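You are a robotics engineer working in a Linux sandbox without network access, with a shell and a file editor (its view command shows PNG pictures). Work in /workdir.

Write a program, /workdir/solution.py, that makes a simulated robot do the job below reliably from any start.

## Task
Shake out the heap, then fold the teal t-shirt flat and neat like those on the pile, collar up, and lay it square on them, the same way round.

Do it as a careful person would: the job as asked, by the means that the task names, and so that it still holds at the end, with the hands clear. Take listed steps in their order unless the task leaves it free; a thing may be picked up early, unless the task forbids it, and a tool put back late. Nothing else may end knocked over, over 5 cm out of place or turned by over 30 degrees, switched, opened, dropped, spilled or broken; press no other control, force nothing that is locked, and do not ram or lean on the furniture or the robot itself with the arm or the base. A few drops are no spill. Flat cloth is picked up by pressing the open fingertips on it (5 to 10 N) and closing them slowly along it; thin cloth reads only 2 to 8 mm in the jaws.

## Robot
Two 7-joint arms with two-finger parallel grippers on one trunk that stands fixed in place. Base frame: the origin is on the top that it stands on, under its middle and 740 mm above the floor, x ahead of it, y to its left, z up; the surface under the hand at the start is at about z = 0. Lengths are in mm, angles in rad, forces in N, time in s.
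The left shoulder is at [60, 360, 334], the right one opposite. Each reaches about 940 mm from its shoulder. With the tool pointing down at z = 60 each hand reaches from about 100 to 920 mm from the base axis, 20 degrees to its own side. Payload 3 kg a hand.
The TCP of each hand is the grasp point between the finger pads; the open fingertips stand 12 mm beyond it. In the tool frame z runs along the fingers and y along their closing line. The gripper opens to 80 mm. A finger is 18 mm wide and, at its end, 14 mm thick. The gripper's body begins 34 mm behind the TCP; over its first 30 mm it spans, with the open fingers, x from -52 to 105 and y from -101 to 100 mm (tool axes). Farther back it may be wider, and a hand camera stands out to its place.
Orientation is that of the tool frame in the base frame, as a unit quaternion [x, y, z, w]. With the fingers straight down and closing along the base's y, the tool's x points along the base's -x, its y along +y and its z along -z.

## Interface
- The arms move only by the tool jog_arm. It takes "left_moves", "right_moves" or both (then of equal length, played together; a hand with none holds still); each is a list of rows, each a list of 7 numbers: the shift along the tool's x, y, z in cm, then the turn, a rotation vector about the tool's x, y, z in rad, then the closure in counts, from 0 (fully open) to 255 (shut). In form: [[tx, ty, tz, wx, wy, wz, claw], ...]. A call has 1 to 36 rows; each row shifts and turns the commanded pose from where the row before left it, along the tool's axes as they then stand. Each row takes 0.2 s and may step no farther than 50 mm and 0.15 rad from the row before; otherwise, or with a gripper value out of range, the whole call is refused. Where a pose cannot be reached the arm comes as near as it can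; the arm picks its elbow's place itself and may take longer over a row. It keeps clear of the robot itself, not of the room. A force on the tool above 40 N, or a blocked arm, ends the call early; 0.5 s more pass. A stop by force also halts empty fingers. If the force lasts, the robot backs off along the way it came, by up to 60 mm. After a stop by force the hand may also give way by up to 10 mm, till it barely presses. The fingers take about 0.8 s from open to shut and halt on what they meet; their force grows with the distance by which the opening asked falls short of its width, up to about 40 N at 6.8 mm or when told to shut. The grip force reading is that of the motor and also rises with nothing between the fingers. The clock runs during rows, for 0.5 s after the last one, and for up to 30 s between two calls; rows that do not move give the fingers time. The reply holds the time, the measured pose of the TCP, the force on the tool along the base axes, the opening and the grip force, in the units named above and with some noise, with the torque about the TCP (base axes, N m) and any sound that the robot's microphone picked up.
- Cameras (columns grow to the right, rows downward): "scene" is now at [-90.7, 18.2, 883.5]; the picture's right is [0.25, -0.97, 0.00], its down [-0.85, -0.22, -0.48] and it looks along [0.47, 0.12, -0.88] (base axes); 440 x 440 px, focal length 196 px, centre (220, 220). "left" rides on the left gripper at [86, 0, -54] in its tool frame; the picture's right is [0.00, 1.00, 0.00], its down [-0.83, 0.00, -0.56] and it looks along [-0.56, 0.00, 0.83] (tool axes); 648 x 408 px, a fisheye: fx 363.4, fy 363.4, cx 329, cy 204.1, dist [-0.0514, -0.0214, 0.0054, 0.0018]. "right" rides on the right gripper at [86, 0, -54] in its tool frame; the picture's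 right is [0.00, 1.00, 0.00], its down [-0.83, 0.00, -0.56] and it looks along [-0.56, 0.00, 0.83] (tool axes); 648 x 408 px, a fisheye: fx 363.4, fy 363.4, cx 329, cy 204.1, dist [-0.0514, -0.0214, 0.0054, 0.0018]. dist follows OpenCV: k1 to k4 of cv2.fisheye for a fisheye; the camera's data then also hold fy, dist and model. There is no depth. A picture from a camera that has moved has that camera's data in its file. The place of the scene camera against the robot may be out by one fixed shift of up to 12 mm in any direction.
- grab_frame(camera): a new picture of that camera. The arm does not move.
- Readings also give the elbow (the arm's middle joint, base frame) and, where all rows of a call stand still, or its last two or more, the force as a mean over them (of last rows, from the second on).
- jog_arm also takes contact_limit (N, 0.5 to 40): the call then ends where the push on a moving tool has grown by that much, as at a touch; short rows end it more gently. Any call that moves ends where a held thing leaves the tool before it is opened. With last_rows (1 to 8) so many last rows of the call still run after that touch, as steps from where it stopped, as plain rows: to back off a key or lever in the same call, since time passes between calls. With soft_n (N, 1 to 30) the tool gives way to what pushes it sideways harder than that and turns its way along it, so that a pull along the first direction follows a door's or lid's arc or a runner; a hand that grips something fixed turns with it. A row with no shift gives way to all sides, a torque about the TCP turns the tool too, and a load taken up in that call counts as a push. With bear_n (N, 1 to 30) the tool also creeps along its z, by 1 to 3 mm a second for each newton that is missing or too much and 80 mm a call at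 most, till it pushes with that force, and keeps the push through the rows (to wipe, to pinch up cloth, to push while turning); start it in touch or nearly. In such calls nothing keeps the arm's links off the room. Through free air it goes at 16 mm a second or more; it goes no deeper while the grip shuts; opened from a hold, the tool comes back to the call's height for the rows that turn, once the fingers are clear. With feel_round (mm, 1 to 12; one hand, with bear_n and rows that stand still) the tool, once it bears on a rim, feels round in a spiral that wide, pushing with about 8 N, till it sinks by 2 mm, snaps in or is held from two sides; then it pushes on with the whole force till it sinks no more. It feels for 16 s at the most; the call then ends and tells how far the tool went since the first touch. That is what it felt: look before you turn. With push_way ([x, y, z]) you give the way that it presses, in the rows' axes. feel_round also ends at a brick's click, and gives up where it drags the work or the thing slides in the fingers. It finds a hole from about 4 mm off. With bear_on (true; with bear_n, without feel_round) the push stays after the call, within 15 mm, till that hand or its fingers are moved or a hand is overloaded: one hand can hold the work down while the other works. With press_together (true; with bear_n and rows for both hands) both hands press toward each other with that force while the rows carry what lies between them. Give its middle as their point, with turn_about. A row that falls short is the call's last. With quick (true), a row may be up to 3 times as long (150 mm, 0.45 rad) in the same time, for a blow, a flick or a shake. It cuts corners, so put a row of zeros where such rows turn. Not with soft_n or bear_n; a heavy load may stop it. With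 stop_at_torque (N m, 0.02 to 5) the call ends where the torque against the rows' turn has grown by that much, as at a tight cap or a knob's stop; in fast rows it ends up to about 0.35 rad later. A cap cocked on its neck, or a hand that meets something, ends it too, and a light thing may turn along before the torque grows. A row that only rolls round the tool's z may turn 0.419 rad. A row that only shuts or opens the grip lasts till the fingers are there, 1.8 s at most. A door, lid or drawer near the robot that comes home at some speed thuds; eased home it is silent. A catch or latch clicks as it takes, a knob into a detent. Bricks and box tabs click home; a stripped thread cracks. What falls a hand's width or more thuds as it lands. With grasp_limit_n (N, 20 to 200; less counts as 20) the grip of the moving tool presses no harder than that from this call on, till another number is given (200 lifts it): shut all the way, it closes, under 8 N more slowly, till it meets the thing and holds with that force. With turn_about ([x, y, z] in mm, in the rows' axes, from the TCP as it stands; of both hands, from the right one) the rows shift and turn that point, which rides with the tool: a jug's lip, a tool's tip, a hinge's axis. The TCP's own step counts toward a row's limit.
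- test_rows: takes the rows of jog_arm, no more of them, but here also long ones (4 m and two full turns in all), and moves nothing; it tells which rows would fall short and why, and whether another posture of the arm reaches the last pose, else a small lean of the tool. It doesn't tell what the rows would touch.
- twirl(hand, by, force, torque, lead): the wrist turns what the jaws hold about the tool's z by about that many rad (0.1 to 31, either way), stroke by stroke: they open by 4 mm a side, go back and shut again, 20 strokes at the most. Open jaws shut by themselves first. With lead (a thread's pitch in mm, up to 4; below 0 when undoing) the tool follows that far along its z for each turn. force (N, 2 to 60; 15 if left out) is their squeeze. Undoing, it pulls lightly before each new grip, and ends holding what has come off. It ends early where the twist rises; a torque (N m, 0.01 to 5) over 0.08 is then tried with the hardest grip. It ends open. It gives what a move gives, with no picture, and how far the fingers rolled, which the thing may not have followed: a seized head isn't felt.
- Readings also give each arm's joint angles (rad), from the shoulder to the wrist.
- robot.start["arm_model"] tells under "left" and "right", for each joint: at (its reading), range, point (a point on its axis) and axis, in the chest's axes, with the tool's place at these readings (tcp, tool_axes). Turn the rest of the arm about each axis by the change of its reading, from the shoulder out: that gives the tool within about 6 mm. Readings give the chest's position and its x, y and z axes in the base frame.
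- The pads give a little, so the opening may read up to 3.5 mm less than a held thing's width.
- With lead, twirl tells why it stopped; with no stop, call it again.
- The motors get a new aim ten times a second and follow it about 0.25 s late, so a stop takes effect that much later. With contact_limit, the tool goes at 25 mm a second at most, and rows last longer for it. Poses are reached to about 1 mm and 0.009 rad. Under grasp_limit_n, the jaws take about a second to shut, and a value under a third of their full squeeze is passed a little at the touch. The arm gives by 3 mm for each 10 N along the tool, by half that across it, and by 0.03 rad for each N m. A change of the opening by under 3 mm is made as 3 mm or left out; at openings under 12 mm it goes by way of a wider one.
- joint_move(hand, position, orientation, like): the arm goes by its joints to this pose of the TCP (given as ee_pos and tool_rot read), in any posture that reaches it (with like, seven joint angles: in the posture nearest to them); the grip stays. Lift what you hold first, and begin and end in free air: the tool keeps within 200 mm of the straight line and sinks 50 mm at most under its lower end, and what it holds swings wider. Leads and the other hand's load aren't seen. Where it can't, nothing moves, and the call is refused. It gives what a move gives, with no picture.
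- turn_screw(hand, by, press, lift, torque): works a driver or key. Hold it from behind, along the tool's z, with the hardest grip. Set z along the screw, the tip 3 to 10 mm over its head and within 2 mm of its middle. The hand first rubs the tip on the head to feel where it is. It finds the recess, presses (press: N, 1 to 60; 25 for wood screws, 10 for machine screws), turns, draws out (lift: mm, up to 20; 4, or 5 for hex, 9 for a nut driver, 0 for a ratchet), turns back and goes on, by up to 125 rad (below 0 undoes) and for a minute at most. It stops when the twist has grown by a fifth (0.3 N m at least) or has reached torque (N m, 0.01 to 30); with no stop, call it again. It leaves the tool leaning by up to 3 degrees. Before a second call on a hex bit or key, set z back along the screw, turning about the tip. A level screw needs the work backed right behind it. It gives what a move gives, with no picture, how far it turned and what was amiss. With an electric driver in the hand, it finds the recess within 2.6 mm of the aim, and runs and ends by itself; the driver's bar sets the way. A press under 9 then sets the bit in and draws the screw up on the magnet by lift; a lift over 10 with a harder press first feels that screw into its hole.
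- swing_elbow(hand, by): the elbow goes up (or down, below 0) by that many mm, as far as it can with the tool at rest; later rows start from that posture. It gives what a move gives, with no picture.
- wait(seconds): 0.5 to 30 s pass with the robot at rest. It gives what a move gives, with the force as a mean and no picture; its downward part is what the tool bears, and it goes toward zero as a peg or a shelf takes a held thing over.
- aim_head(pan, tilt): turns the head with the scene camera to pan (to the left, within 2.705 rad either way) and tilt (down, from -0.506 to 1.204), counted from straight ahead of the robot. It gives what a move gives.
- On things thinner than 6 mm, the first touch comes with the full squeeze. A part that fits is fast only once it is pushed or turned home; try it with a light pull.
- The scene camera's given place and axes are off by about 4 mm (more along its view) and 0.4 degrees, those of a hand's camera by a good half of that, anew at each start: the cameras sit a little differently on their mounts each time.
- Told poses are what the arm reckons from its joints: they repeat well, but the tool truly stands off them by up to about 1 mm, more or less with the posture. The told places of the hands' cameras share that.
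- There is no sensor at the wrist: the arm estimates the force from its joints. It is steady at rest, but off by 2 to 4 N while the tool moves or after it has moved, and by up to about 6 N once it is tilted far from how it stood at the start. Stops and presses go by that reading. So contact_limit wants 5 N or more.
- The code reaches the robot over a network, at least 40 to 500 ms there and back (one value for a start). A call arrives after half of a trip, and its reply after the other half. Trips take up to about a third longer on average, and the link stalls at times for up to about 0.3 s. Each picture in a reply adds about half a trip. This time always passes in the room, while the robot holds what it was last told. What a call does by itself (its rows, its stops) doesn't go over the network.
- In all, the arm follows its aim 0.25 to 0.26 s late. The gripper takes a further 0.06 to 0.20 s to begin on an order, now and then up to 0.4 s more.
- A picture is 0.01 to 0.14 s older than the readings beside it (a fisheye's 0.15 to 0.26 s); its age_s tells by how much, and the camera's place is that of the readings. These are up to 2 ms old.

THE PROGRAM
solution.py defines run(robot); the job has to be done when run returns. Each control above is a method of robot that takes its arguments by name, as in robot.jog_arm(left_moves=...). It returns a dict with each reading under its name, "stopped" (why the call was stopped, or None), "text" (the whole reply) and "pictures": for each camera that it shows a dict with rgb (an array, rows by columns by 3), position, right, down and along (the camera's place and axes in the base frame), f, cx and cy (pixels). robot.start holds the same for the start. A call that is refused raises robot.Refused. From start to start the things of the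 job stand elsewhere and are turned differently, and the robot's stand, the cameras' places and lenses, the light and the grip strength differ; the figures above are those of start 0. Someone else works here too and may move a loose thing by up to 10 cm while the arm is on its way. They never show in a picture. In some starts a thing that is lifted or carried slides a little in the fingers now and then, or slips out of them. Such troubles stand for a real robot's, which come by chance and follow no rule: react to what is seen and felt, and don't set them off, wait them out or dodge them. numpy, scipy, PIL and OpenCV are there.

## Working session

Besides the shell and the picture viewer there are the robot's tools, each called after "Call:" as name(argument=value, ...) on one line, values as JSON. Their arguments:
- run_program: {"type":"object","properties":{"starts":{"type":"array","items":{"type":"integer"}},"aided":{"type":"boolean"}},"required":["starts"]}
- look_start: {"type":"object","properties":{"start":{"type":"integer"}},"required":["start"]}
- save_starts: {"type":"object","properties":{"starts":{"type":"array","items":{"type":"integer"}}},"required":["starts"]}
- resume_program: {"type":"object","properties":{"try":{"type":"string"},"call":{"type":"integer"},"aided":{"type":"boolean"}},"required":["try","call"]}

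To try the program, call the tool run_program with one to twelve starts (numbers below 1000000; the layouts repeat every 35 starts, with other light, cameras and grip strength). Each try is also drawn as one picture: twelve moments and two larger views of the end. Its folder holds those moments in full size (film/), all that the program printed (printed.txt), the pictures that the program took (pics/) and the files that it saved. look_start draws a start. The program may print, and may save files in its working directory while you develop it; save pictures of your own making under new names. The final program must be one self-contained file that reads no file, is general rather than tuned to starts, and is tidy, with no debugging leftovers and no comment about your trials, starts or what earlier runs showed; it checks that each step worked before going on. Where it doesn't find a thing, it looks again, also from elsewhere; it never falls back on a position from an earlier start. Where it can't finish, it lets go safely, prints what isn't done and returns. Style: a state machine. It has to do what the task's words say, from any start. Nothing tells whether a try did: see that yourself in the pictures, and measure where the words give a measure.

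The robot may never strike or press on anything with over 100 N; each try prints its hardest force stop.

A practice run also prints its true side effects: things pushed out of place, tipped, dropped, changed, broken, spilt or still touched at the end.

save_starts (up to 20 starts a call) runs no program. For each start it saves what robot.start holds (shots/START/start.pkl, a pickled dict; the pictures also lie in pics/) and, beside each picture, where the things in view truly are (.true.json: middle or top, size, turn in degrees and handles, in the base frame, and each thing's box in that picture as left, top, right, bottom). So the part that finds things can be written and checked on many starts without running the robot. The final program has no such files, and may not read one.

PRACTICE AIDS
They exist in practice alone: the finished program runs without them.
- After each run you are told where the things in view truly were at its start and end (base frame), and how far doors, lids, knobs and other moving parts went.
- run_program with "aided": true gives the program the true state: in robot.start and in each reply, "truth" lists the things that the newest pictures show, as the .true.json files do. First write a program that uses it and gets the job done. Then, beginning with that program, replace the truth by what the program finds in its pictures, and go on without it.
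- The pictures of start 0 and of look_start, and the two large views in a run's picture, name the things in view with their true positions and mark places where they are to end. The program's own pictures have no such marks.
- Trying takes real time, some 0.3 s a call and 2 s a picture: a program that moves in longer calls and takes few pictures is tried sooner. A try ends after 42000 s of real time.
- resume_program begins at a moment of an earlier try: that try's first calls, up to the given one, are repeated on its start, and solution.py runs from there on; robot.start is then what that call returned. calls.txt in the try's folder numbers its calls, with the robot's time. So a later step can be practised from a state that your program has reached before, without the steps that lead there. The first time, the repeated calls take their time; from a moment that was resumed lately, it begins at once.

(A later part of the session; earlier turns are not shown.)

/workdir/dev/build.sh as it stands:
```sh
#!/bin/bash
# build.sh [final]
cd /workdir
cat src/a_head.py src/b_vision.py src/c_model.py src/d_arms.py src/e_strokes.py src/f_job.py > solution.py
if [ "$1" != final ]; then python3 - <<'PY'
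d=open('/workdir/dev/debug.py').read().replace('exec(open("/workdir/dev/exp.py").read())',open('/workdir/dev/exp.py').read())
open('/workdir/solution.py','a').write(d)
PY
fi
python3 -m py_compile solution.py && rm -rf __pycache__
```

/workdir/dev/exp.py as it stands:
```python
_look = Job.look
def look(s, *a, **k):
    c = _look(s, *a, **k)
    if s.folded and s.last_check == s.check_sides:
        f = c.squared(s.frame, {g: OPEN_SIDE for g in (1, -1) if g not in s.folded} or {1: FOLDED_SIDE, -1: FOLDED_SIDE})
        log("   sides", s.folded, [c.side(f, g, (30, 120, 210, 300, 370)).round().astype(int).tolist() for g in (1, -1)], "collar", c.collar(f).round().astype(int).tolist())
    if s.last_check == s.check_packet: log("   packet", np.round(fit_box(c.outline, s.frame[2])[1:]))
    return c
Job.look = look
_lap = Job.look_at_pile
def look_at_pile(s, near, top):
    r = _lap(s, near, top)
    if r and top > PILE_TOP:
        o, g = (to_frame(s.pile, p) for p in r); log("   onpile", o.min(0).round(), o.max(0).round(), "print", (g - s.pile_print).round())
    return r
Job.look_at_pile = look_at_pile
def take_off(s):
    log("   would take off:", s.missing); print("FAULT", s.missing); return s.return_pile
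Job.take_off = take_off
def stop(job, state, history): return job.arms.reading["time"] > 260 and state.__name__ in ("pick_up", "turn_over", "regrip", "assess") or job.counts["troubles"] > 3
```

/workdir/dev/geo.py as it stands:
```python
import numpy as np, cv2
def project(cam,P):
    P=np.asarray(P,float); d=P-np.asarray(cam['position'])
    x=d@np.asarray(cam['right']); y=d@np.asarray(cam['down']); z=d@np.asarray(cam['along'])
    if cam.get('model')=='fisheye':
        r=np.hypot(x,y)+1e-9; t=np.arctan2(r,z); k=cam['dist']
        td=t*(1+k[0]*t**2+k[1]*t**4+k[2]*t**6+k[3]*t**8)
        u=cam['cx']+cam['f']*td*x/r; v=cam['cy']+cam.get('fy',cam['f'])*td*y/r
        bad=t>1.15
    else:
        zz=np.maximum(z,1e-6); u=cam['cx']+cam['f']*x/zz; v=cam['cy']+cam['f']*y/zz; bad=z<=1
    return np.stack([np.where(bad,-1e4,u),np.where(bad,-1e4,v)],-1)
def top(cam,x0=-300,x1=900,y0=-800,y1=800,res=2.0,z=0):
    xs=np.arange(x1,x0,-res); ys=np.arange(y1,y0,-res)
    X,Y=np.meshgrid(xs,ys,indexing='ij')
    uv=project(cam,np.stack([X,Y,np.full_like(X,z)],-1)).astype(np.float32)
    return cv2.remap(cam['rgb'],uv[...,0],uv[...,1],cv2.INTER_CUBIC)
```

```bash
cd /workdir && cat src/d_arms.py src/c_model.py
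```

```text
# ---------------------------------------------------------------- moving the arms

PARKED = {hand: np.array([340, 540 * SIDE[hand], 380, 0.3 * SIDE[hand], 0, 0]) for hand in HANDS}
SHUT = 255


def claw_for(opening):
    return round(SHUT * (1 - opening / 80))


def route(hand, start, goal, bulge):
    """Poses from start to goal in a sweep round the shoulder, bulging (outward, upward) half way."""
    ends = np.array([start, goal], float)
    offsets = ends[:, :2] - SHOULDER[hand][:2]
    ends[:, :2] = np.c_[norm(offsets), bearing(offsets)]
    share = np.linspace(0, 1, 13)[:, None]
    poses = ends[0] + share * (ends[1] - ends[0]) + 4 * share * (1 - share) * [bulge[0], 0, bulge[1], 0, 0, 0]
    poses[:, :2] = SHOULDER[hand][:2] + poses[:, :1] * heading(poses[:, 1])
    return poses


def padded(poses, before, after):
    return np.pad(poses, ((before, after), (0, 0)), "edge")


def raised(pose, by):
    return pose + np.multiply.outer(by, (0, 0, 1, 0, 0, 0))


def part(stops, start, end=None):
    return {hand: way[start:end] for hand, way in stops.items()}


class Arms:
    def __init__(self, robot, obstacle):
        self.robot, self.obstacle = robot, obstacle
        self.reading = robot.start
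        self.pose = {hand: self.measured(hand) for hand in HANDS}
        self.claw = {hand: 0 for hand in HANDS}
        self.last_pinch = {}

    def measured(self, hand):
        place = np.array(self.reading[hand + "_ee_pos"], float)
        x, y, _ = Rotation.from_quat(self.reading[hand + "_tool_rot"]).as_matrix().T
        about = bearing(place - SHOULDER[hand]) + SIDE[hand] * self.reading[hand + "_joint angles"][6]
        lean = np.arcsin(x[2])
        return np.r_[place, about + wrap(bearing(-x) - about), lean, np.arcsin(np.clip(-y[2] / np.cos(lean), -1, 1))]

    def holds(self, hand):
        return self.claw[hand] == SHUT and self.reading[hand + "_width"] > 0.7

    def check_hold(self, hands):
        for hand in hands:
            if not self.holds(hand):
                raise Trouble(f"the {hand} hand has no cloth")

    def play(self, paths, claws=None, **options):
        """Go through these poses, one a row, and check that the last is reached."""
        count = len(next(iter(paths.values())))
        moves = {}
        for hand, path in paths.items():
            poses = np.vstack([self.pose[hand], path])
            axes = tool_axes(poses)
            shifts = np.einsum("nij,nj->ni", axes[:-1], np.diff(poses[:, :3], axis=0)) / 10
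            turns = Rotation.from_matrix(axes[:-1] @ axes[1:].swapaxes(1, 2)).as_rotvec()
            closures = np.broadcast_to(self.claw[hand] if claws is None else claws, count)
            moves[hand] = [[*map(float, row), int(closure)] for row, closure in zip(np.c_[shifts, turns], closures)]
        for first in range(0, count, 36):
            last = min(first + 36, count) - 1
            self.reading = self.robot.jog_arm(**{hand + "_moves": moves[hand][first:last + 1] for hand in paths}, **options)
            astray = False
            for hand, path in paths.items():
                now = self.measured(hand)
                self.claw[hand] = moves[hand][last][6]
                self.pose[hand] = np.r_[now[:3], path[last][3:]]
                astray |= "bear_n" not in options and norm(now[:3] - path[last][:3]) > 15
                astray |= norm(wrap(now[3:] - path[last][3:])) > 0.07
            stop = self.reading["stopped"]
            if stop or astray:
                self.pose.update({hand: self.measured(hand) for hand in paths})
                if not stop:
                    raise FellShort("a hand fell short of its way")
                raise Jolt(stop) if "the tool" in stop else Trouble(stop)

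    def stand(self, hands, claws, **options):
        self.play({hand: np.tile(self.pose[hand], (len(claws), 1)) for hand in hands}, claws, **options)

    def move(self, stops, claw=None, step=46.0, rest=0):
        """Go through way points at a steady pace, both hands in time with each other."""
        ways = np.array([np.vstack([self.pose[hand], way]) for hand, way in stops.items()])
        legs = np.diff(ways, axis=1)
        rows = np.maximum(norm(legs[..., :3]) / step, abs(legs[..., 3:]).sum(-1) / 0.14).max(0)
        clock = np.r_[0, np.cumsum(rows + 1e-6)]
        ticks = np.linspace(0, clock[-1], int(np.ceil(clock[-1])) + 1)[1:]
        self.play({hand: padded(np.stack([np.interp(ticks, clock, column) for column in way.T], -1), 0, rest)
                   for hand, way in zip(stops, ways)}, claw)

    def travel(self, goals, claw=None):
        """Bring empty hands to these poses by a way that keeps the arms clear of each other."""
        routes = {}
        for hand in HANDS:
            start = self.pose[hand]
            if hand not in goals:
                routes[hand] = [start[None]]
                continue
            routes[hand] = [route(hand, start, goals[hand], bulge) for bulge in ((0, 0), (0, 70), (70, 40), (0, 220))]
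            routes[hand].append(np.r_[route(hand, start, PARKED[hand], (0, 70)), route(hand, PARKED[hand], goals[hand], (0, 70))])
        best, best_score = None, -np.inf
        for left, right in itertools.product(routes["left"], routes["right"]):
            for waits in ((0, 0), (len(right), 0), (0, len(left))):
                total = max(len(left) + waits[0], len(right) + waits[1])
                ways = {hand: padded(way, wait, total - wait - len(way)) for hand, way, wait in zip(HANDS, (left, right), waits)}
                (left_balls, left_slack), (right_balls, right_slack) = (arm_shape(h, ways[h], self.obstacle) for h in HANDS)
                slack = np.minimum(np.minimum(left_slack, right_slack), clearance(left_balls, right_balls))
                slack -= np.minimum(np.linspace(slack[0], slack[-1], total), ENOUGH) - ENOUGH
                length = np.max([norm(np.diff(way[:, :3], axis=0)) for way in ways.values()], 0).sum()
                score = min(slack.min(), ENOUGH - 1) - length / 60
                if score > best_score:
                    best, best_score = ways, score
        self.move({hand: best[hand] for hand in goals}, claw)

    def go_upright(self, hand, pose):
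        """Go to a pose by the joints, ending with the elbow above the line from shoulder to wrist."""
        inward = -SIDE[hand] * bearing(pose[:2] - SHOULDER[hand][:2])
        like = [inward, 0.0, 0.0, 2.6, -0.1, 0.3, -twist_of(hand, pose)]
        try:
            self.reading = self.robot.joint_move(hand=hand, position=pose[:3].tolist(), like=[float(q) for q in like],
                                                 orientation=Rotation.from_matrix(tool_axes(pose).T).as_quat().tolist())
        except self.robot.Refused:
            return
        self.pose[hand] = self.measured(hand)

    def straighten(self, hands):
        """The elbows wander sideways from move to move; set them upright again."""
        for hand in hands:
            if abs(self.reading[hand + "_joint angles"][2]) > 0.6:
                self.go_upright(hand, self.pose[hand])

    def approach(self, goals):
        """Bring empty hands to these poses; the last way to close quarters is made with upright elbows."""
        gap = goals["left"][:2] - goals["right"][:2] if len(goals) == 2 else np.array([np.inf, 0])
        if norm(gap) > 220:
            return self.travel(goals)
        self.travel({hand: goals[hand] + np.r_[40 * SIDE[hand] * unit(gap), 0, 0, 0, 0] for hand in HANDS})
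        for hand in HANDS:
            self.go_upright(hand, goals[hand])
        self.move({hand: [goals[hand]] for hand in HANDS})

    def jerk(self, hands, depth):
        """Shake what these hands hold, down and up again."""
        with contextlib.suppress(FellShort):
            self.play({hand: raised(self.pose[hand], -depth * np.array([1, 0, 1, 0, 1, 0, 0, 0])) for hand in hands}, quick=True)

    def pull_taut(self, force):
        """Draw the hands apart until the cloth between them pulls with this force."""
        line = unit(self.pose["left"][:3] - self.pose["right"][:3])
        for _ in range(5):
            if np.subtract(self.reading["right_force"], self.reading["left_force"]) @ line / 2 < force:
                with contextlib.suppress(FellShort):
                    self.move({hand: [self.pose[hand] + np.r_[10 * SIDE[hand] * line, 0, 0, 0]] for hand in HANDS})

    def pinch(self, stops, opening):
        """Come down on the cloth from the first way point toward the second, press and close along it."""
        claw = claw_for(opening)
        self.last_pinch = {hand: way[1] for hand, way in stops.items()}
        self.approach({hand: stops[hand][0] if hand in stops else PARKED[hand] for hand in HANDS if not self.holds(hand)})
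        near = {hand: pose - np.r_[(5 + 6 * abs(pose[4])) * tool_axes(pose)[2], 0, 0, 0] for hand, pose in self.last_pinch.items()}
        with contextlib.suppress(Jolt):
            self.move({hand: pose[None] for hand, pose in near.items()}, claw, step=30.0)
        for _ in range(3):
            with contextlib.suppress(Jolt):
                self.stand(stops, [claw] * 6, bear_n=7)
            if all(self.reading[hand + "_force"][2] > 4.5 for hand in stops):
                break
        try:
            self.stand(stops, [*np.linspace(claw, SHUT, 4), SHUT], bear_n=7)
        except Jolt:
            self.stand(stops, [SHUT] * 3)
        self.check_hold(stops)

    def let_go(self, stops, opening=28):
        """Open the fingers a little and leave by these way points, as far as the arms can."""
        self.stand(stops, [claw_for(opening)])
        with contextlib.suppress(FellShort):
            self.move(stops, step=35.0)

    def release(self, hands):
        """From wherever they are: set down what these hands hold, open them and lift them clear."""
        laden = [hand for hand in hands if self.holds(hand) and self.pose[hand][2] > 200]
        if laden:
            with contextlib.suppress(Trouble):
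                self.move({hand: raised(self.pose[hand], 150 - self.pose[hand][2])[None] for hand in laden})
        self.let_go({hand: raised(self.pose[hand], max(200 - self.pose[hand][2], 0))[None] for hand in hands}, 40)


# ---------------------------------------------------------------- what the arms can do
# A pose is (x, y, z, yaw, lean, roll). With all angles 0 the fingers point down and close along y;
# lean tilts the tool about its closing line, camera upward, and roll tilts it across that line.

SHOULDER = {hand: np.array([60.0, 360.0 * SIDE[hand], 334.0]) for hand in HANDS}
UPPER_ARM, FOREARM, WRIST_OFFSET, WRIST_TO_TCP = 327, 393, 88, 207
WRIST_REACH = (200, 715)
NEAREST_PRESS = 250  # nearer to its shoulder than this, an arm is too stiff to press gently
TWIST_RANGE = (-2.07, 3.64)
COLUMNS = ((0, 0, 450, 38), (60, 360, 334, 72), (60, -360, 334, 72))  # post and shoulders: x, y, top, radius
LEANS = (0.0, 0.2, 0.4, -0.17, -0.35)
HAND_BALLS = np.array([[0, 0, -145, 48], [0, 0, -95, 48], [0, 68, -66, 42], [0, -68, -66, 42],
                       [78, 0, -62, 36], [0, 0, -12, 28]], float)
BALL_RADII = np.r_[75, 72, 62, 58, 58, 56, 50, HAND_BALLS[:, 3]]
BALL_SWING = np.r_[0, 0, 30, 75, 115, 75, 0, np.zeros(len(HAND_BALLS))]
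HAND_UNDERSIDE = np.array([[0, 100, -34], [0, -100, -34], [-45, 0, -34], [100, 0, -34], [0, 30, 10], [0, -30, 10]], float)
CAMERA_MOUNT = np.array([86, 0, -54.0])
ENOUGH = 40
ALIKE = (30, 30, 30, 0.2, 0.1, 0.1)  # poses that differ by less count as the same


def tool_axes(poses):
    """The tool's x, y and z in the base frame, as rows."""
    yaw, lean, roll = (np.asarray(poses, float)[..., i, None] for i in (3, 4, 5))
    ahead = np.concatenate([np.cos(yaw), np.sin(yaw), 0 * yaw], -1)
    across = np.concatenate([-np.sin(yaw), np.cos(yaw), 0 * yaw], -1)
    up = np.array([0, 0, 1.0])
    x, z = up * np.sin(lean) - ahead * np.cos(lean), -ahead * np.sin(lean) - up * np.cos(lean)
    return np.stack([x, across * np.cos(roll) + z * np.sin(roll), z * np.cos(roll) - across * np.sin(roll)], -2)


def twist_of(hand, poses):
    """How far the last joint has the tool turned, counted toward the other arm."""
    return -SIDE[hand] * (poses[..., 3] - bearing(poses[..., :2] - SHOULDER[hand][:2]))


def arm_shape(hand, poses, obstacle):
    """Balls (x, y, z, radius) that cover the arm in these poses, and its slack to its limits in mm."""
    axes = tool_axes(poses)
    tcp, fingers, shoulder = poses[..., :3], axes[..., 2, :], SHOULDER[hand]
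    flange = tcp - WRIST_TO_TCP * fingers
    out = flange - shoulder
    wrist = flange - WRIST_OFFSET * unit(out - (out * fingers).sum(-1, keepdims=True) * fingers)
    span = norm(wrist - shoulder)
    way = unit(wrist - shoulder)
    left = unit(np.cross([0, 0, 1.0], out))
    along = np.clip((span ** 2 + UPPER_ARM ** 2 - FOREARM ** 2) / (2 * span), -UPPER_ARM, UPPER_ARM)[..., None]
    elbow = shoulder + along * way + np.sqrt(UPPER_ARM ** 2 - along ** 2) * np.cross(way, left)
    bulge = -SIDE[hand] * left
    links = [shoulder + 0 * elbow, elbow, 0.67 * elbow + 0.33 * wrist, 0.33 * elbow + 0.67 * wrist + 40 * bulge,
             wrist, wrist + 72 * bulge, flange]
    centres = np.concatenate([np.stack(links, -2), tcp[..., None, :] + HAND_BALLS[:, :3] @ axes], -2)
    # The forearm swings wide where the wrist is nearly straight and the hand tilted, or the elbow tightly bent.
    bend = (np.cross(unit(wrist - elbow), fingers) * left).sum(-1)
    swing = np.arctan2(abs((fingers * left).sum(-1)) + 0.02, bend - 0.03)
    radii = BALL_RADII + np.clip(np.maximum(swing - 0.2, (218 - span) / 10), 0, 1)[..., None] * BALL_SWING
    twist = twist_of(hand, poses)
    limits = [span - WRIST_REACH[0], 2 * (WRIST_REACH[1] - span), 35 * (2.3 - swing),
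              norm(tcp[..., :2] - shoulder[:2]) + np.maximum(tcp[..., 2] - 25, 0) - NEAREST_PRESS,
              200 * (twist - TWIST_RANGE[0]), 200 * (TWIST_RANGE[1] - twist),
              obstacle(tcp[..., None, :] + HAND_UNDERSIDE @ axes).min(-1)]
    for x, y, top, radius in COLUMNS:
        away = np.hypot(norm(centres[..., :2] - (x, y)), np.maximum(centres[..., 2] - top, 0)) - radii - radius
        limits.append(away[..., len(links) - 1 if (x, y) == tuple(shoulder[:2]) else 1:].min(-1))
    return np.concatenate([centres, radii[..., None]], -1), np.min(limits, 0)


def clearance(balls, others):
    here, there = balls[..., :3], others[..., :3]
    squares = (here ** 2).sum(-1)[..., :, None] + (there ** 2).sum(-1)[..., None, :] - 2 * here @ there.swapaxes(-1, -2)
    return (np.sqrt(np.maximum(squares, 0)) - balls[..., :, None, 3] - others[..., None, :, 3]).min((-1, -2))


def stroke(*stops):
    """Way points of one grip, each given as (place, height, direction of the closing line)."""
    rows = [np.stack(np.broadcast_arrays(place[..., 0], place[..., 1], height, closing), -1) for place, height, closing in stops]
    return np.stack(np.broadcast_arrays(*rows), -2)


def ways_to_hold(hand, path, turns, obstacle, held):
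    """Each way of turning and leaning the hand along a stroke, as (poses, balls, slack, cost)."""
    # High up and far out, the fingers point outward to reach farther.
    out = path[..., :3] + (0, 0, WRIST_TO_TCP) - SHOULDER[hand]
    tilt = np.clip((norm(out) - 680) / 200, 0, 0.6) * np.clip((path[..., 2] - 120) / 150, 0, 1)
    # Near its shoulder, a hand that leaned back would straighten the wrist.
    far_out = np.clip((norm(out[..., :2]) - 380) / 100, 0, 1)
    for turn in turns:
        yaw = path[..., 3] + turn - np.pi / 2
        if held is None:
            twists = twist_of(hand, np.concatenate([path[..., :3], yaw[..., None]], -1))
            off_middle = -SIDE[hand] * ((twists.max(-1) + twists.min(-1)) / 2 - np.mean(TWIST_RANGE))
            half_turns = [-np.floor(off_middle / np.pi) - more for more in (0, 1)]
        else:
            half_turns = [np.round((held[3] - yaw[..., 0]) / np.pi)]
        for half_turn, lean in itertools.product(half_turns, LEANS):
            turned = yaw + np.pi * half_turn[..., None]
            tilts = np.maximum(lean, lean * far_out)[..., None] * (1, 0) - tilt[..., None] * heading(bearing(out) - turned)
            poses = np.concatenate([path[..., :3], turned[..., None], tilts], -1)
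            balls, slack = arm_shape(hand, poses, obstacle)
            cost = 12 * abs(lean) + 25 * abs(turn) + abs(twist_of(hand, poses) - 0.5).mean(-1)
            yield poses, balls, np.minimum(slack.min(-1), ENOUGH), cost


def best_hold(paths, obstacle, turns=None, hands=None, held=None, shunned=()):
    """The best hands, turns and leans for strokes that are played together, for many candidates.

    Gives a score for each candidate (about the least slack in mm) and each hand's poses, which
    are NaN for a hand that takes no part. turns lists for each stroke by what angles its closing
    line may be changed; held gives the present poses of hands that already hold the cloth;
    shunned lists pinches that have failed, each as the hands' poses.
    """
    best = np.full(len(paths[0]), -np.inf)
    chosen = {hand: np.full(paths[0].shape[:-1] + (6,), np.nan) for hand in HANDS}
    for order in [hands] if hands else itertools.permutations(HANDS, len(paths)):
        options = [list(ways_to_hold(hand, path, free, obstacle, held[hand] if held else None))
                   for hand, path, free in zip(order, paths, turns or [[0]] * 2)]
        for choice in itertools.product(*options):
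            poses, balls, slacks, costs = zip(*choice)
            cost = sum(costs)
            for pinch, (hand, way) in itertools.product(shunned, zip(order, poses)):
                cost = cost + 8 * (abs(way[:, 1] - pinch.get(hand, np.inf)) < ALIKE).all(-1)
            score = np.min(slacks, 0) - cost
            hopeful = np.flatnonzero(score > best)
            if len(order) == 2 and len(hopeful):
                apart = clearance(balls[0][hopeful], balls[1][hopeful]).min(-1)
                score[hopeful] = np.minimum(score[hopeful], apart - cost[hopeful])
            better = score > best
            best[better] = score[better]
            for hand in HANDS:
                chosen[hand][better] = poses[order.index(hand)][better] if hand in order else np.nan
    return best, chosen


def search(room_for, arms_for, angles):
    """Frames on the table with their scores, best first: a coarse sweep, then tries round the best."""
    frames = np.array(list(itertools.product(np.arange(60, 780, 20), np.arange(-480, 480, 20), angles)))
    frames = frames[np.argsort(-room_for(frames))[:700]]
    scores = room_for(frames) + arms_for(frames)
    random = np.random.default_rng(0)
    for spread in (16, 8):
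        best = np.repeat(frames[np.argsort(-scores)[:25]], 10, 0)
        tries = best + random.normal(0, (spread, spread, spread / 200), best.shape)
        frames, scores = np.r_[frames, tries], np.r_[scores, room_for(tries) + arms_for(tries)]
    order = np.argsort(-scores)
    return frames[order], scores[order]
```

```bash
cd /workdir && cat src/b_vision.py dev/debug.py
```

```text
# ---------------------------------------------------------------- pictures

def project(camera, points):
    """Pixels of points in space; far outside the picture for those that it cannot show."""
    offset = points - np.asarray(camera["position"])
    x, y, z = (offset @ np.asarray(camera[axis]) for axis in ("right", "down", "along"))
    radius = np.hypot(x, y) + 1e-9
    angle = np.arctan2(radius, z)
    if camera.get("model") == "fisheye":
        scale = angle * (1 + sum(k * angle ** (2 * i + 2) for i, k in enumerate(camera["dist"]))) / radius
    else:
        scale = 1 / np.maximum(z, 1e-6)
    pixels = np.stack([camera["cx"] + camera["f"] * scale * x,
                       camera["cy"] + camera.get("fy", camera["f"]) * scale * y], -1)
    return np.where((angle < 1.1)[..., None], pixels, -1e4)


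def in_view(camera, pixels):
    """Which pixels lie in the picture and, for a hand's camera, clear of its open fingers."""
    rows, columns = np.shape(camera["rgb"])[:2]
    inside = ((pixels >= 1) & (pixels <= (columns - 2, rows - 2))).all(-1)
    if camera.get("model") != "fisheye":
        return inside
    x, y = np.moveaxis((pixels - (camera["cx"], camera["cy"])) / camera["f"], -1, 0)
    return inside & ~((y > 0.21) & (abs(x) > 0.3))


class Plan:
    """Pictures redrawn as seen from straight above; columns run along x, rows along y."""

    def __init__(self, cameras, centre, reach, height=0.0, step=2.0):
        self.step = step
        self.origin = np.asarray(centre, float) - reach
        ticks = np.arange(0, 2 * reach, step)
        self.points = self.origin + np.stack(np.meshgrid(ticks, ticks), -1)
        self.rgb = np.zeros(self.points.shape[:2] + (3,), np.float32)
        self.seen = np.zeros(self.points.shape[:2], bool)
        for camera in cameras:
            pixels = project(camera, np.insert(self.points, 2, height, -1)).astype(np.float32)
            fresh = in_view(camera, pixels) & ~self.seen
            self.rgb[fresh] = cv2.remap(np.asarray(camera["rgb"], np.float32), pixels, None, cv2.INTER_LINEAR)[fresh]
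            self.seen |= fresh
        self.rgb = cv2.GaussianBlur(self.rgb, (0, 0), 0.8)
        red, green, blue = self.rgb.transpose(2, 0, 1)
        self.teal = self.opened((green - red > 0.15 * (green + red) + 2) & (blue > 0.6 * green), 5)

    def disc(self, size):
        size = 2 * int(size / self.step / 2) + 1
        return cv2.getStructuringElement(cv2.MORPH_ELLIPSE, (size, size))

    def opened(self, mask, size):
        return cv2.morphologyEx(mask.astype(np.uint8), cv2.MORPH_OPEN, self.disc(size)) > 0

    def grown(self, mask, by):
        return cv2.dilate(mask.astype(np.uint8), self.disc(2 * by)) > 0

    def area(self, mask):
        return mask.sum() * self.step ** 2

    def blobs(self, mask, least):
        """The connected parts of a mask with at least this area, largest first."""
        _, labels, stats, _ = cv2.connectedComponentsWithStats(mask.astype(np.uint8))
        sizes = stats[1:, cv2.CC_STAT_AREA] * self.step ** 2
        return [labels == i + 1 for i in np.argsort(-sizes) if sizes[i] >= least]

    def outline(self, mask):
        contours, _ = cv2.findContours(mask.astype(np.uint8), cv2.RETR_EXTERNAL, cv2.CHAIN_APPROX_NONE)
        return self.origin + self.step * max(contours, key=len)[:, 0]

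    def inside(self, polygon):
        corners = np.round((polygon - self.origin) / self.step).astype(np.int32)
        return cv2.fillPoly(np.zeros(self.seen.shape, np.uint8), [corners], 1) > 0

    def hull(self, mask):
        return self.inside(cv2.convexHull(self.points[mask].astype(np.float32))[:, 0])

    def print_on(self, mask):
        """The gears that are printed on the chest: whatever is not teal well inside a piece of cloth."""
        return self.opened(mask & ~self.teal & ~self.grown(~mask, 8), 9)

    def sample(self, image, points):
        index = np.clip(np.round((points - self.origin) / self.step).astype(int), 0, len(image) - 1)
        return image[index[..., 1], index[..., 0]]


def find_room(plan, cloth, board):
    """For each point of the plan, how far it lies inside the free table top; below 0 outside it."""
    ring = plan.grown(cloth, 70) & ~plan.grown(cloth, 25) & ~board & plan.seen
    colour = np.log(cv2.GaussianBlur(plan.rgb, (0, 0), 1.0) + 8)
    colour -= np.median(colour[ring], 0)
    light = colour.mean(-1)
    alike = plan.seen & (light > -0.55) & (norm(colour - light[..., None]) < 0.14)
    parts = plan.blobs(plan.opened(alike | plan.grown(cloth, 25) | board, 45), 150000)
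    if not parts:
        raise Trouble("the table is not to be seen")
    bare = max(parts, key=lambda part: (part & ring).sum())
    for hole in plan.blobs(~bare, 0):
        if plan.area(hole) < 20000:
            bare |= hole
    inner, outer = (cv2.distanceTransform(m.astype(np.uint8), cv2.DIST_L2, 5) for m in (bare, ~bare))
    return plan.step * (inner - outer)


def box(frame, length, width):
    return to_world(frame, np.array([1, 1, -1, -1]) * length / 2, np.array([1, -1, -1, 1]) * width / 2)


def fit_box(points, angle):
    """Frame, length and width of the rectangle that an outline follows, turned about like angle."""
    def misfit(frame):
        local = to_frame(frame, points)
        low, high = np.percentile(local, [4, 96], axis=0)
        return np.minimum(np.minimum(abs(local - low), abs(local - high)).min(-1), 8).mean()

    frame = min((np.array([0, 0, angle + turn]) for turn in np.radians(np.arange(-30, 30, 0.5))), key=misfit)
    local = to_frame(frame, points)
    low, high = np.percentile(local, [2, 98], axis=0)
    frame[:2] = to_world(frame, *(low + high) / 2)
    return frame, *(high - low)


class Cloth:
    """The shirt as one look shows it."""

    def __init__(self, plan, teal):
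        self.plan = plan
        self.outline = plan.outline(teal)
        self.mask = plan.inside(self.outline)
        self.middle = plan.points[self.mask].mean(0)
        self.area = plan.area(self.mask)
        self.print = plan.print_on(self.mask)
        self.print_shows = plan.area(self.print) > 1500

    def tip(self, reach):
        """The point of the outline where reach is greatest, and the way in which it points."""
        tip = self.outline[np.argmax(reach)]
        near = self.plan.points[self.mask & (norm(self.plan.points - tip) < 70)]
        return tip, unit(tip - near.mean(0))

    def find_hem(self):
        """The frame of the edge that looks most like the hem with its two sides, and its misfit."""
        corners = cv2.convexHull(self.outline.astype(np.float32))[:, 0]
        pairs = np.array([(p, q) for p, q in itertools.permutations(corners, 2) if abs(norm(p - q) - BODY_WIDTH) < 45])
        if not len(pairs):
            return None, np.inf
        frames = np.c_[pairs.mean(1), bearing(pairs[:, 0] - pairs[:, 1]) - np.pi / 2]
        sides, half = np.arange(15, 190, 25), BODY_WIDTH / 2 - 2
        stations = to_world(frames[:, None], np.r_[np.zeros(13), sides, sides],
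                            np.r_[np.linspace(-half, half, 13), 0 * sides + half, 0 * sides - half])
        edge = np.where(self.mask, *(cv2.distanceTransform(m.astype(np.uint8), cv2.DIST_L2, 5) for m in (self.mask, ~self.mask)))
        misfit = np.minimum(self.plan.sample(edge, stations) * self.plan.step, 40).mean(-1)
        along, across = (grid.ravel() for grid in np.meshgrid((40, 100, 160), (-120, -60, 0, 60, 120)))
        misfit += 5 * (~self.plan.sample(self.mask, to_world(frames[:, None], along, across))).sum(-1)
        return frames[np.argmin(misfit)], misfit.min()

    def side(self, frame, sign, along):
        """How far the cloth reaches out to one side of the frame at these places along it."""
        local = to_frame(frame, self.outline)
        return np.where(abs(local[:, 0] - np.asarray(along)[:, None]) < 3, sign * local[:, 1], -500).max(-1)

    def end(self, frame, sign, across):
        """Where the cloth ends (sign 1) or begins (-1) along the frame at these places across it."""
        local = to_frame(frame, self.outline)
        return sign * np.where(abs(local[:, 1] - np.asarray(across)[:, None]) < 3, sign * local[:, 0], -900).max(-1)

    def squared(self, frame, sides):
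        """The frame moved to the middle of the hem and aimed at the collar.

        sides names the edges to go by, as sign: (slope, half width at the hem).
        """
        along = np.arange(30, 210, 10)
        for _ in range(3):
            lines = [sign * (straight(along, self.side(frame, sign, along)) - line) for sign, line in sides.items()]
            slope, shift = np.clip(np.mean(lines, 0), (-0.15, -40), (0.15, 40))
            hem = np.clip(np.median(self.end(frame, -1, np.arange(-60, 61, 10))), -60, 60)
            frame = np.r_[to_world(frame, hem, shift), frame[2] + np.arctan(slope)]
        return frame + (0, 0, self.collar(frame)[:, 1].mean() / BODY_LENGTH)

    def is_cuff(self, tip):
        """Whether a second corner lies a sleeve's width from this one."""
        disc = self.plan.disc(36)
        filled = cv2.filter2D(self.mask.astype(np.float32), -1, disc / disc.sum())
        beside_tip = self.outline[abs(norm(self.outline - tip) - 92) < 20]
        return (self.plan.sample(filled, beside_tip) < 0.42).any()

    def collar(self, frame):
        """The two points where the collar stands out farthest, in the frame's terms."""
        local = to_frame(frame, self.outline)
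        halves = (local[(sign * local[:, 1] > 15) & (sign * local[:, 1] < 85)] for sign in (1, -1))
        return np.array([half[np.argmax(half[:, 0])] if len(half) else (0, 0) for half in halves])


def straight(x, y):
    """Slope and offset of a line through points, heedless of a few stray ones."""
    first, second = np.triu_indices(len(x), 3)
    slope = np.median((y[second] - y[first]) / (x[second] - x[first]))
    return np.array([slope, np.median(y - slope * x)])


# ================= development only
import os, time, traceback, json, pickle
LOG = open("log.txt", "w", buffering=1)
np.set_printoptions(precision=2, suppress=True, linewidth=200)
def log(*a): print(*a, file=LOG)
START = int(os.environ.get("START") or os.getcwd().split("start")[-1].split("_")[0])
class Spy:
    def __init__(s, r): s.r = r; s.start = r.start; s.Refused = r.Refused; s.n = 0
    def __getattr__(s, name):
        f = getattr(s.r, name)
        def g(**kw):
            t = time.time(); r = f(**kw); s.n += 1
            if name == "jog_arm":
                hs = [h for h in HANDS if h + "_moves" in kw]
                extra = {k: r[k] for k in r if k not in s.start and "joints allow" not in k and k != "truth" and "mean force" not in k}
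                log("   %d jog" % s.n, len(kw[hs[0] + "_moves"]), "real %.0f" % (time.time() - t), "t", r["time"], r["stopped"] or "",
                    *[(h[0], np.round(r[h + "_ee_pos"]).astype(int).tolist(), r[h + "_width"], np.round(r[h + "_force"]).astype(int).tolist(), "q", np.round(r[h + "_joint angles"], 1).tolist()) for h in hs], {k: v for k, v in extra.items() if "stop" not in k} or "")
            else:
                log("   %d" % s.n, name, kw if name != "test_rows" else r["text"][:600], *[{k: v for k, v in t.items() if k in ("own_corners", "top_z", "corners", "neck")} for t in r.get("truth", []) if t["name"] == "teal t-shirt" and name == "grab_frame" and kw["camera"] != "scene"])
                for t in r.get("truth", []):
                    if t["name"].startswith("folded") and t["centre"][2] > 30 and name == "grab_frame": log("   truepile", t["centre"][:2], t["yaw"])
                if name == "swing_elbow": log("   elbow", r[kw["hand"] + "_elbow"], r[kw["hand"] + "_joint angles"], r["stopped"])
            return r
        return g
_best_hold = best_hold
def best_hold(paths, *a, **k):
    r = _best_hold(paths, *a, **k)
    if len(paths[0]) <= 3: log("   hold", r[0], {h: p[np.argmax(r[0])][min(1, p.shape[1] - 1)] for h, p in r[1].items() if not np.isnan(p[np.argmax(r[0])]).any()})
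    return r
_search = search
def search(*a):
    t = time.process_time(); r = _search(*a); log("   search", r[0][0], r[1][0].round(1), "cpu %.1f" % (time.process_time() - t)); return r
_choose = Job.choose
def choose(s, paths, *a, **k):
    r = _choose(s, paths, *a, **k)
    if len(paths[0]) > 3: log("   chose", s.places[0][r[0]], s.places[1][r[0]].round(1), {h: p[1] for h, p in r[1].items()})
    return r
Job.choose = choose
def setup(job): return job.survey
def stop(job, state, history): return False
exec(open("/workdir/dev/exp.py").read())
def run(robot):
    job = Job(Spy(robot)); history = []
    state = setup(job); t0 = time.time()
    for _ in range(MOST_STEPS):
        log("STATE", state.__name__, "call", job.robot.n, "t", job.arms.reading["time"], "real %.0f" % (time.time() - t0)); history.append(state.__name__)
        try:
            pickle.dump({k: v for k, v in job.__dict__.items() if k not in ("robot", "arms", "cloth", "last_check", "table", "room")}, open("job_%03d.pkl" % job.robot.n, "wb"))
            state = state()
        except (Trouble, robot.Refused) as trouble:
            log("TROUBLE", trouble); state = job.recover; history.append("!" + str(trouble)[:40])
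        except Exception:
            log(traceback.format_exc()); history.append("CRASH"); break
        log("   pile", job.pile, "frame", job.frame, job.packet and np.round(job.packet[1:]))
        if state is None or stop(job, state, history): break
    print(" ".join(h for h in history if h not in ("assess", "check_sides", "check_packet", "take_far_tip", "shake", "survey", "check_pile", "recover")))
```

```bash
cd /workdir && dev/build.sh && cp -r src /tmp/src_018 && (timeout 300 python3 dev/mock.py 0 2>&1 | tail -3)
```

```text
0: pick_up spread turn_over fold_side fold_side fold_half bring_pile carry return_pile
```

Call:
run_program(starts=[0,3,4,5,7,9,10,12,1,21,26,30], aided=true)

```text
start 0: the program ran to its end; ended at 423 s after 138 calls; force stops 0; side effects: none; picture: runs/018_start0/film.png
truly, at the start (base frame, mm): teal t-shirt middle [414.0, 112.0, 32.0], its own corners (two of the hem, then the upper outer ends) [[488.0, 140.0, 1.0], [422.0, 111.0, 1.0], [337.0, 191.0, 1.0], [489.0, 55.0, 1.0]], the middle of its top edge [327.0, 108.0, 5.0], 21% lying open; folded teal t-shirt middle [520.0, 489.0, 40.0], turned 100.0 degrees; folded teal t-shirt middle [509.0, 477.0, 19.0], turned 98.0 degrees; shirt board middle [528.0, 486.0, 5.0], turned 99.0 degrees
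truly, at the end (base frame, mm): teal t-shirt middle [537.0, 499.0, 65.0], its own corners (two of the hem, then the upper outer ends) [[434.0, 419.0, 61.0], [432.0, 527.0, 61.0], [512.0, 494.0, 70.0], [514.0, 527.0, 66.0]], the middle of its top edge [434.0, 462.0, 56.0], 26% lying open; folded teal t-shirt middle [518.0, 487.0, 40.0], turned 102.0 degrees; folded teal t-shirt middle [507.0, 475.0, 19.0], turned 100.0 degrees; shirt board middle [525.0, 484.0, 5.0], turned 101.0 degrees
pick_up spread turn_over turn_over turn_over fold_side fold_side fold_half bring_pile carry return_pile

start 3: the program ran to its end; ended at 263 s after 98 calls; force stops 0; side effects: none; picture: runs/018_start3/film.png
truly, at the start (base frame, mm): teal t-shirt middle [411.0, -26.0, 32.0], its own corners (two of the hem, then the upper outer ends) [[489.0, -45.0, 1.0], [417.0, -32.0, 1.0], [392.0, 83.0, 1.0], [442.0, -116.0, 1.0]], the middle of its top edge [338.0, 20.0, 5.0], 21% lying open; folded teal t-shirt middle [458.0, 379.0, 40.0], turned 83.0 degrees; folded teal t-shirt middle [448.0, 382.0, 19.0], turned 81.0 degrees; shirt board middle [465.0, 373.0, 5.0], turned 82.0 degrees
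truly, at the end (base frame, mm): teal t-shirt middle [480.0, 374.0, 65.0], its own corners (two of the hem, then the upper outer ends) [[374.0, 353.0, 52.0], [427.0, 495.0, 44.0], [437.0, 386.0, 67.0], [461.0, 380.0, 69.0]], the middle of its top edge [366.0, 379.0, 52.0], 30% lying open; folded teal t-shirt middle [458.0, 379.0, 40.0], turned 83.0 degrees; folded teal t-shirt middle [448.0, 382.0, 19.0], turned 81.0 degrees; shirt board middle [465.0, 373.0, 5.0], turned 82.0 degrees
FAULT the shirt sticks out over the pile's edge
pick_up spread turn_over fold_side fold_side fold_half carry take_off return_pile

start 4: the program ran to its end; ended at 272 s after 100 calls; force stops 0; side effects: none; picture: runs/018_start4/film.png
truly, at the start (base frame, mm): teal t-shirt middle [438.0, -189.0, 32.0], its own corners (two of the hem, then the upper outer ends) [[516.0, -173.0, 1.0], [445.0, -191.0, 1.0], [376.0, -98.0, 1.0], [503.0, -257.0, 1.0]], the middle of its top edge [352.0, -177.0, 5.0], 21% lying open; folded teal t-shirt middle [512.0, 204.0, 40.0], turned 110.0 degrees; folded teal t-shirt middle [504.0, 194.0, 19.0], turned 107.0 degrees; shirt board middle [520.0, 202.0, 5.0], turned 108.0 degrees
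truly, at the end (base frame, mm): teal t-shirt middle [523.0, 216.0, 64.0], its own corners (two of the hem, then the upper outer ends) [[458.0, 119.0, 55.0], [428.0, 261.0, 54.0], [464.0, 243.0, 63.0], [487.0, 214.0, 55.0]], the middle of its top edge [423.0, 174.0, 52.0], 30% lying open
FAULT the shirt sticks out over the pile's edge
pick_up spread turn_over fold_side fold_side fold_half carry take_off return_pile

start 5: the program ran to its end; ended at 376 s after 126 calls; force stops 0; side effects: none; picture: runs/018_start5/film.png
truly, at the start (base frame, mm): teal t-shirt middle [373.0, 26.0, 32.0], its own corners (two of the hem, then the upper outer ends) [[449.0, 3.0, 1.0], [378.0, 20.0, 1.0], [360.0, 136.0, 1.0], [398.0, -65.0, 1.0]], the middle of its top edge [302.0, 76.0, 5.0], 21% lying open; folded teal t-shirt middle [435.0, 383.0, 40.0], turned 103.0 degrees; folded teal t-shirt middle [424.0, 371.0, 19.0], turned 100.0 degrees; shirt board middle [442.0, 380.0, 5.0], turned 102.0 degrees
truly, at the end (base frame, mm): teal t-shirt middle [446.0, 379.0, 64.0], its own corners (two of the hem, then the upper outer ends) [[374.0, 280.0, 56.0], [344.0, 454.0, 52.0], [407.0, 344.0, 70.0], [410.0, 391.0, 57.0]], the middle of its top edge [335.0, 349.0, 52.0], 30% lying open; folded teal t-shirt middle [431.0, 376.0, 40.0], turned 105.0 degrees; folded teal t-shirt middle [422.0, 363.0, 19.0], turned 102.0 degrees; shirt board middle [439.0, 373.0, 5.0], turned 104.0 degrees
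pick_up spread !stopped in row 12 (right hand): the held spread turn_over fold_side fold_side fold_half bring_pile carry return_pile

start 7: the program ran to its end; ended at 269 s after 109 calls; force stops 0; side effects: none; picture: runs/018_start7/film.png
truly, at the start (base frame, mm): teal t-shirt middle [463.0, 22.0, 32.0], its own corners (two of the hem, then the upper outer ends) [[540.0, 39.0, 1.0], [470.0, 20.0, 1.0], [398.0, 112.0, 1.0], [529.0, -45.0, 1.0]], the middle of its top edge [376.0, 31.0, 5.0], 20% lying open; folded teal t-shirt middle [508.0, 458.0, 40.0], turned 75.0 degrees; folded teal t-shirt middle [498.0, 458.0, 19.0], turned 72.0 degrees; shirt board middle [513.0, 452.0, 5.0], turned 74.0 degrees
truly, at the end (base frame, mm): teal t-shirt middle [520.0, 38.0, 5.0], its own corners (two of the hem, then the upper outer ends) [[368.0, 262.0, 13.0], [271.0, -18.0, 13.0], [523.0, -176.0, 1.0], [671.0, 160.0, 27.0]], the middle of its top edge [701.0, -30.0, 7.0], 92% lying open; folded teal t-shirt middle [498.0, 458.0, 19.0], turned 72.0 degrees; folded teal t-shirt middle [508.0, 458.0, 40.0], turned 75.0 degrees; shirt board middle [513.0, 452.0, 5.0], turned 74.0 degrees
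pick_up spread regrip turn_over pick_up spread regrip spread turn_over

start 9: the program ran to its end; ended at 356 s after 131 calls; force stops 0; side effects: none; picture: runs/018_start9/film.png
truly, at the start (base frame, mm): teal t-shirt middle [397.0, -38.0, 32.0], its own corners (two of the hem, then the upper outer ends) [[476.0, -31.0, 1.0], [404.0, -42.0, 1.0], [344.0, 58.0, 1.0], [455.0, -113.0, 1.0]], the middle of its top edge [313.0, -19.0, 5.0], 20% lying open; folded teal t-shirt middle [448.0, 287.0, 40.0], turned 80.0 degrees; folded teal t-shirt middle [438.0, 289.0, 19.0], turned 78.0 degrees; shirt board middle [454.0, 281.0, 5.0], turned 79.0 degrees
truly, at the end (base frame, mm): teal t-shirt middle [473.0, 285.0, 65.0], its own corners (two of the hem, then the upper outer ends) [[397.0, 235.0, 66.0], [386.0, 341.0, 64.0], [419.0, 285.0, 62.0], [453.0, 291.0, 55.0]], the middle of its top edge [361.0, 318.0, 52.0], 28% lying open; folded teal t-shirt middle [448.0, 287.0, 40.0], turned 80.0 degrees
pick_up spread !stopped in row 20 (right hand): the held spread regrip spread turn_over fold_side fold_side fold_half carry return_pile

start 10: the program ran to its end; ended at 270 s after 89 calls; force stops 4, the hardest at 64 N; side effects: none; picture: runs/018_start10/film.png
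truly, at the start (base frame, mm): teal t-shirt middle [391.0, -49.0, 32.0], its own corners (two of the hem, then the upper outer ends) [[469.0, -35.0, 1.0], [398.0, -51.0, 1.0], [330.0, 43.0, 1.0], [455.0, -118.0, 1.0]], the middle of its top edge [305.0, -36.0, 5.0], 20% lying open; folded teal t-shirt middle [448.0, 275.0, 40.0], turned 83.0 degrees; folded teal t-shirt middle [438.0, 279.0, 19.0], turned 80.0 degrees; shirt board middle [454.0, 270.0, 5.0], turned 81.0 degrees
truly, at the end (base frame, mm): teal t-shirt middle [498.0, -70.0, 3.0], its own corners (two of the hem, then the upper outer ends) [[231.0, -147.0, 11.0], [336.0, 149.0, 14.0], [668.0, 62.0, 19.0], [517.0, -310.0, 14.0]], the middle of its top edge [688.0, -127.0, 0.0], 96% lying open; folded teal t-shirt middle [448.0, 275.0, 40.0], turned 83.0 degrees; folded teal t-shirt middle [438.0, 279.0, 19.0], turned 80.0 degrees; shirt board middle [454.0, 270.0, 5.0], turned 81.0 degrees
pick_up spread turn_over turn_over turn_over turn_over turn_over

start 12: the program ran to its end; ended at 308 s after 111 calls; force stops 0; side effects: none; picture: runs/018_start12/film.png
truly, at the start (base frame, mm): teal t-shirt middle [419.0, 102.0, 32.0], its own corners (two of the hem, then the upper outer ends) [[498.0, 103.0, 1.0], [425.0, 98.0, 1.0], [373.0, 202.0, 1.0], [471.0, 23.0, 1.0]], the middle of its top edge [336.0, 128.0, 5.0], 21% lying open; folded teal t-shirt middle [418.0, 462.0, 40.0], turned 113.0 degrees; folded teal t-shirt middle [410.0, 455.0, 19.0], turned 111.0 degrees; shirt board middle [426.0, 461.0, 5.0], turned 112.0 degrees
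truly, at the end (base frame, mm): teal t-shirt middle [435.0, 450.0, 64.0], its own corners (two of the hem, then the upper outer ends) [[389.0, 371.0, 60.0], [364.0, 446.0, 55.0], [396.0, 408.0, 68.0], [400.0, 436.0, 67.0]], the middle of its top edge [326.0, 400.0, 52.0], 30% lying open; folded teal t-shirt middle [415.0, 449.0, 40.0], turned 117.0 degrees; folded teal t-shirt middle [408.0, 444.0, 19.0], turned 115.0 degrees; shirt board middle [423.0, 448.0, 5.0], turned 116.0 degrees
pick_up spread turn_over fold_side fold_side fold_half bring_pile carry return_pile

start 1: the program ran to its end; ended at 308 s after 117 calls; force stops 6, the hardest at 57 N; side effects: none; picture: runs/018_start1/film.png
truly, at the start (base frame, mm): teal t-shirt middle [275.0, -82.0, 32.0], its own corners (two of the hem, then the upper outer ends) [[350.0, -105.0, 1.0], [280.0, -88.0, 1.0], [263.0, 28.0, 1.0], [299.0, -173.0, 1.0]], the middle of its top edge [204.0, -31.0, 5.0], 21% lying open; folded teal t-shirt middle [560.0, 90.0, 40.0], turned 44.0 degrees; folded teal t-shirt middle [552.0, 96.0, 19.0], turned 41.0 degrees; shirt board middle [561.0, 82.0, 5.0], turned 42.0 degrees
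truly, at the end (base frame, mm): teal t-shirt middle [574.0, 79.0, 66.0], its own corners (two of the hem, then the upper outer ends) [[448.0, 98.0, 57.0], [580.0, 184.0, 55.0], [546.0, 123.0, 70.0], [555.0, 119.0, 57.0]], the middle of its top edge [494.0, 162.0, 52.0], 29% lying open
pick_up make_room spread turn_over fold_side fold_side fold_half carry return_pile

start 21: the program ran to its end; ended at 281 s after 87 calls; force stops 0; side effects: shirt board was pushed out of place; picture: runs/018_start21/film.png
truly, at the start (base frame, mm): teal t-shirt middle [294.0, 10.0, 32.0], its own corners (two of the hem, then the upper outer ends) [[358.0, -37.0, 1.0], [297.0, 3.0, 1.0], [319.0, 118.0, 1.0], [288.0, -84.0, 1.0]], the middle of its top edge [244.0, 81.0, 5.0], 21% lying open; folded teal t-shirt middle [555.0, 192.0, 40.0], turned 53.0 degrees; folded teal t-shirt middle [539.0, 192.0, 19.0], turned 51.0 degrees; shirt board middle [557.0, 184.0, 5.0], turned 52.0 degrees
truly, at the end (base frame, mm): teal t-shirt middle [432.0, 111.0, 3.0], its own corners (two of the hem, then the upper outer ends) [[536.0, -148.0, 4.0], [704.0, 120.0, 9.0], [399.0, 315.0, 21.0], [217.0, -18.0, 7.0]], the middle of its top edge [271.0, 226.0, 2.0], 96% lying open; folded teal t-shirt middle [671.0, 352.0, 40.0], turned 54.0 degrees; shirt board middle [674.0, 344.0, 5.0], turned 53.0 degrees; folded teal t-shirt middle [655.0, 351.0, 19.0], turned 52.0 degrees
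pick_up make_room spread turn_over turn_over turn_over turn_over

start 26: the program ran to its end; ended at 350 s after 123 calls; force stops 0; side effects: none; picture: runs/018_start26/film.png
truly, at the start (base frame, mm): teal t-shirt middle [345.0, -20.0, 32.0], its own corners (two of the hem, then the upper outer ends) [[382.0, -90.0, 1.0], [344.0, -28.0, 1.0], [413.0, 66.0, 1.0], [298.0, -102.0, 1.0]], the middle of its top edge [330.0, 65.0, 5.0], 20% lying open; folded teal t-shirt middle [603.0, 148.0, 40.0], turned 46.0 degrees; folded teal t-shirt middle [593.0, 152.0, 19.0], turned 44.0 degrees; shirt board middle [604.0, 139.0, 5.0], turned 45.0 degrees
truly, at the end (base frame, mm): teal t-shirt middle [617.0, 130.0, 67.0], its own corners (two of the hem, then the upper outer ends) [[534.0, 178.0, 54.0], [634.0, 235.0, 59.0], [590.0, 166.0, 73.0], [600.0, 183.0, 57.0]], the middle of its top edge [527.0, 199.0, 52.0], 27% lying open
pick_up make_room spread turn_over fold_side fold_side fold_half !stopped in row 3 (left hand): the arm wa fold_half carry return_pile

start 30: the program ran to its end; ended at 262 s after 83 calls; force stops 3, the hardest at 54 N; side effects: none; picture: runs/018_start30/film.png
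truly, at the start (base frame, mm): teal t-shirt middle [341.0, 103.0, 32.0], its own corners (two of the hem, then the upper outer ends) [[418.0, 124.0, 1.0], [348.0, 101.0, 1.0], [273.0, 190.0, 1.0], [410.0, 39.0, 1.0]], the middle of its top edge [254.0, 109.0, 5.0], 20% lying open; folded teal t-shirt middle [395.0, 525.0, 40.0], turned 71.0 degrees; folded teal t-shirt middle [385.0, 523.0, 19.0], turned 68.0 degrees; shirt board middle [400.0, 518.0, 5.0], turned 70.0 degrees
truly, at the end (base frame, mm): teal t-shirt middle [368.0, -49.0, 4.0], its own corners (two of the hem, then the upper outer ends) [[517.0, -287.0, 7.0], [632.0, 8.0, 9.0], [337.0, 142.0, 1.0], [205.0, -197.0, 8.0]], the middle of its top edge [189.0, 32.0, 2.0], 96% lying open
pick_up spread turn_over turn_over turn_over turn_over
```

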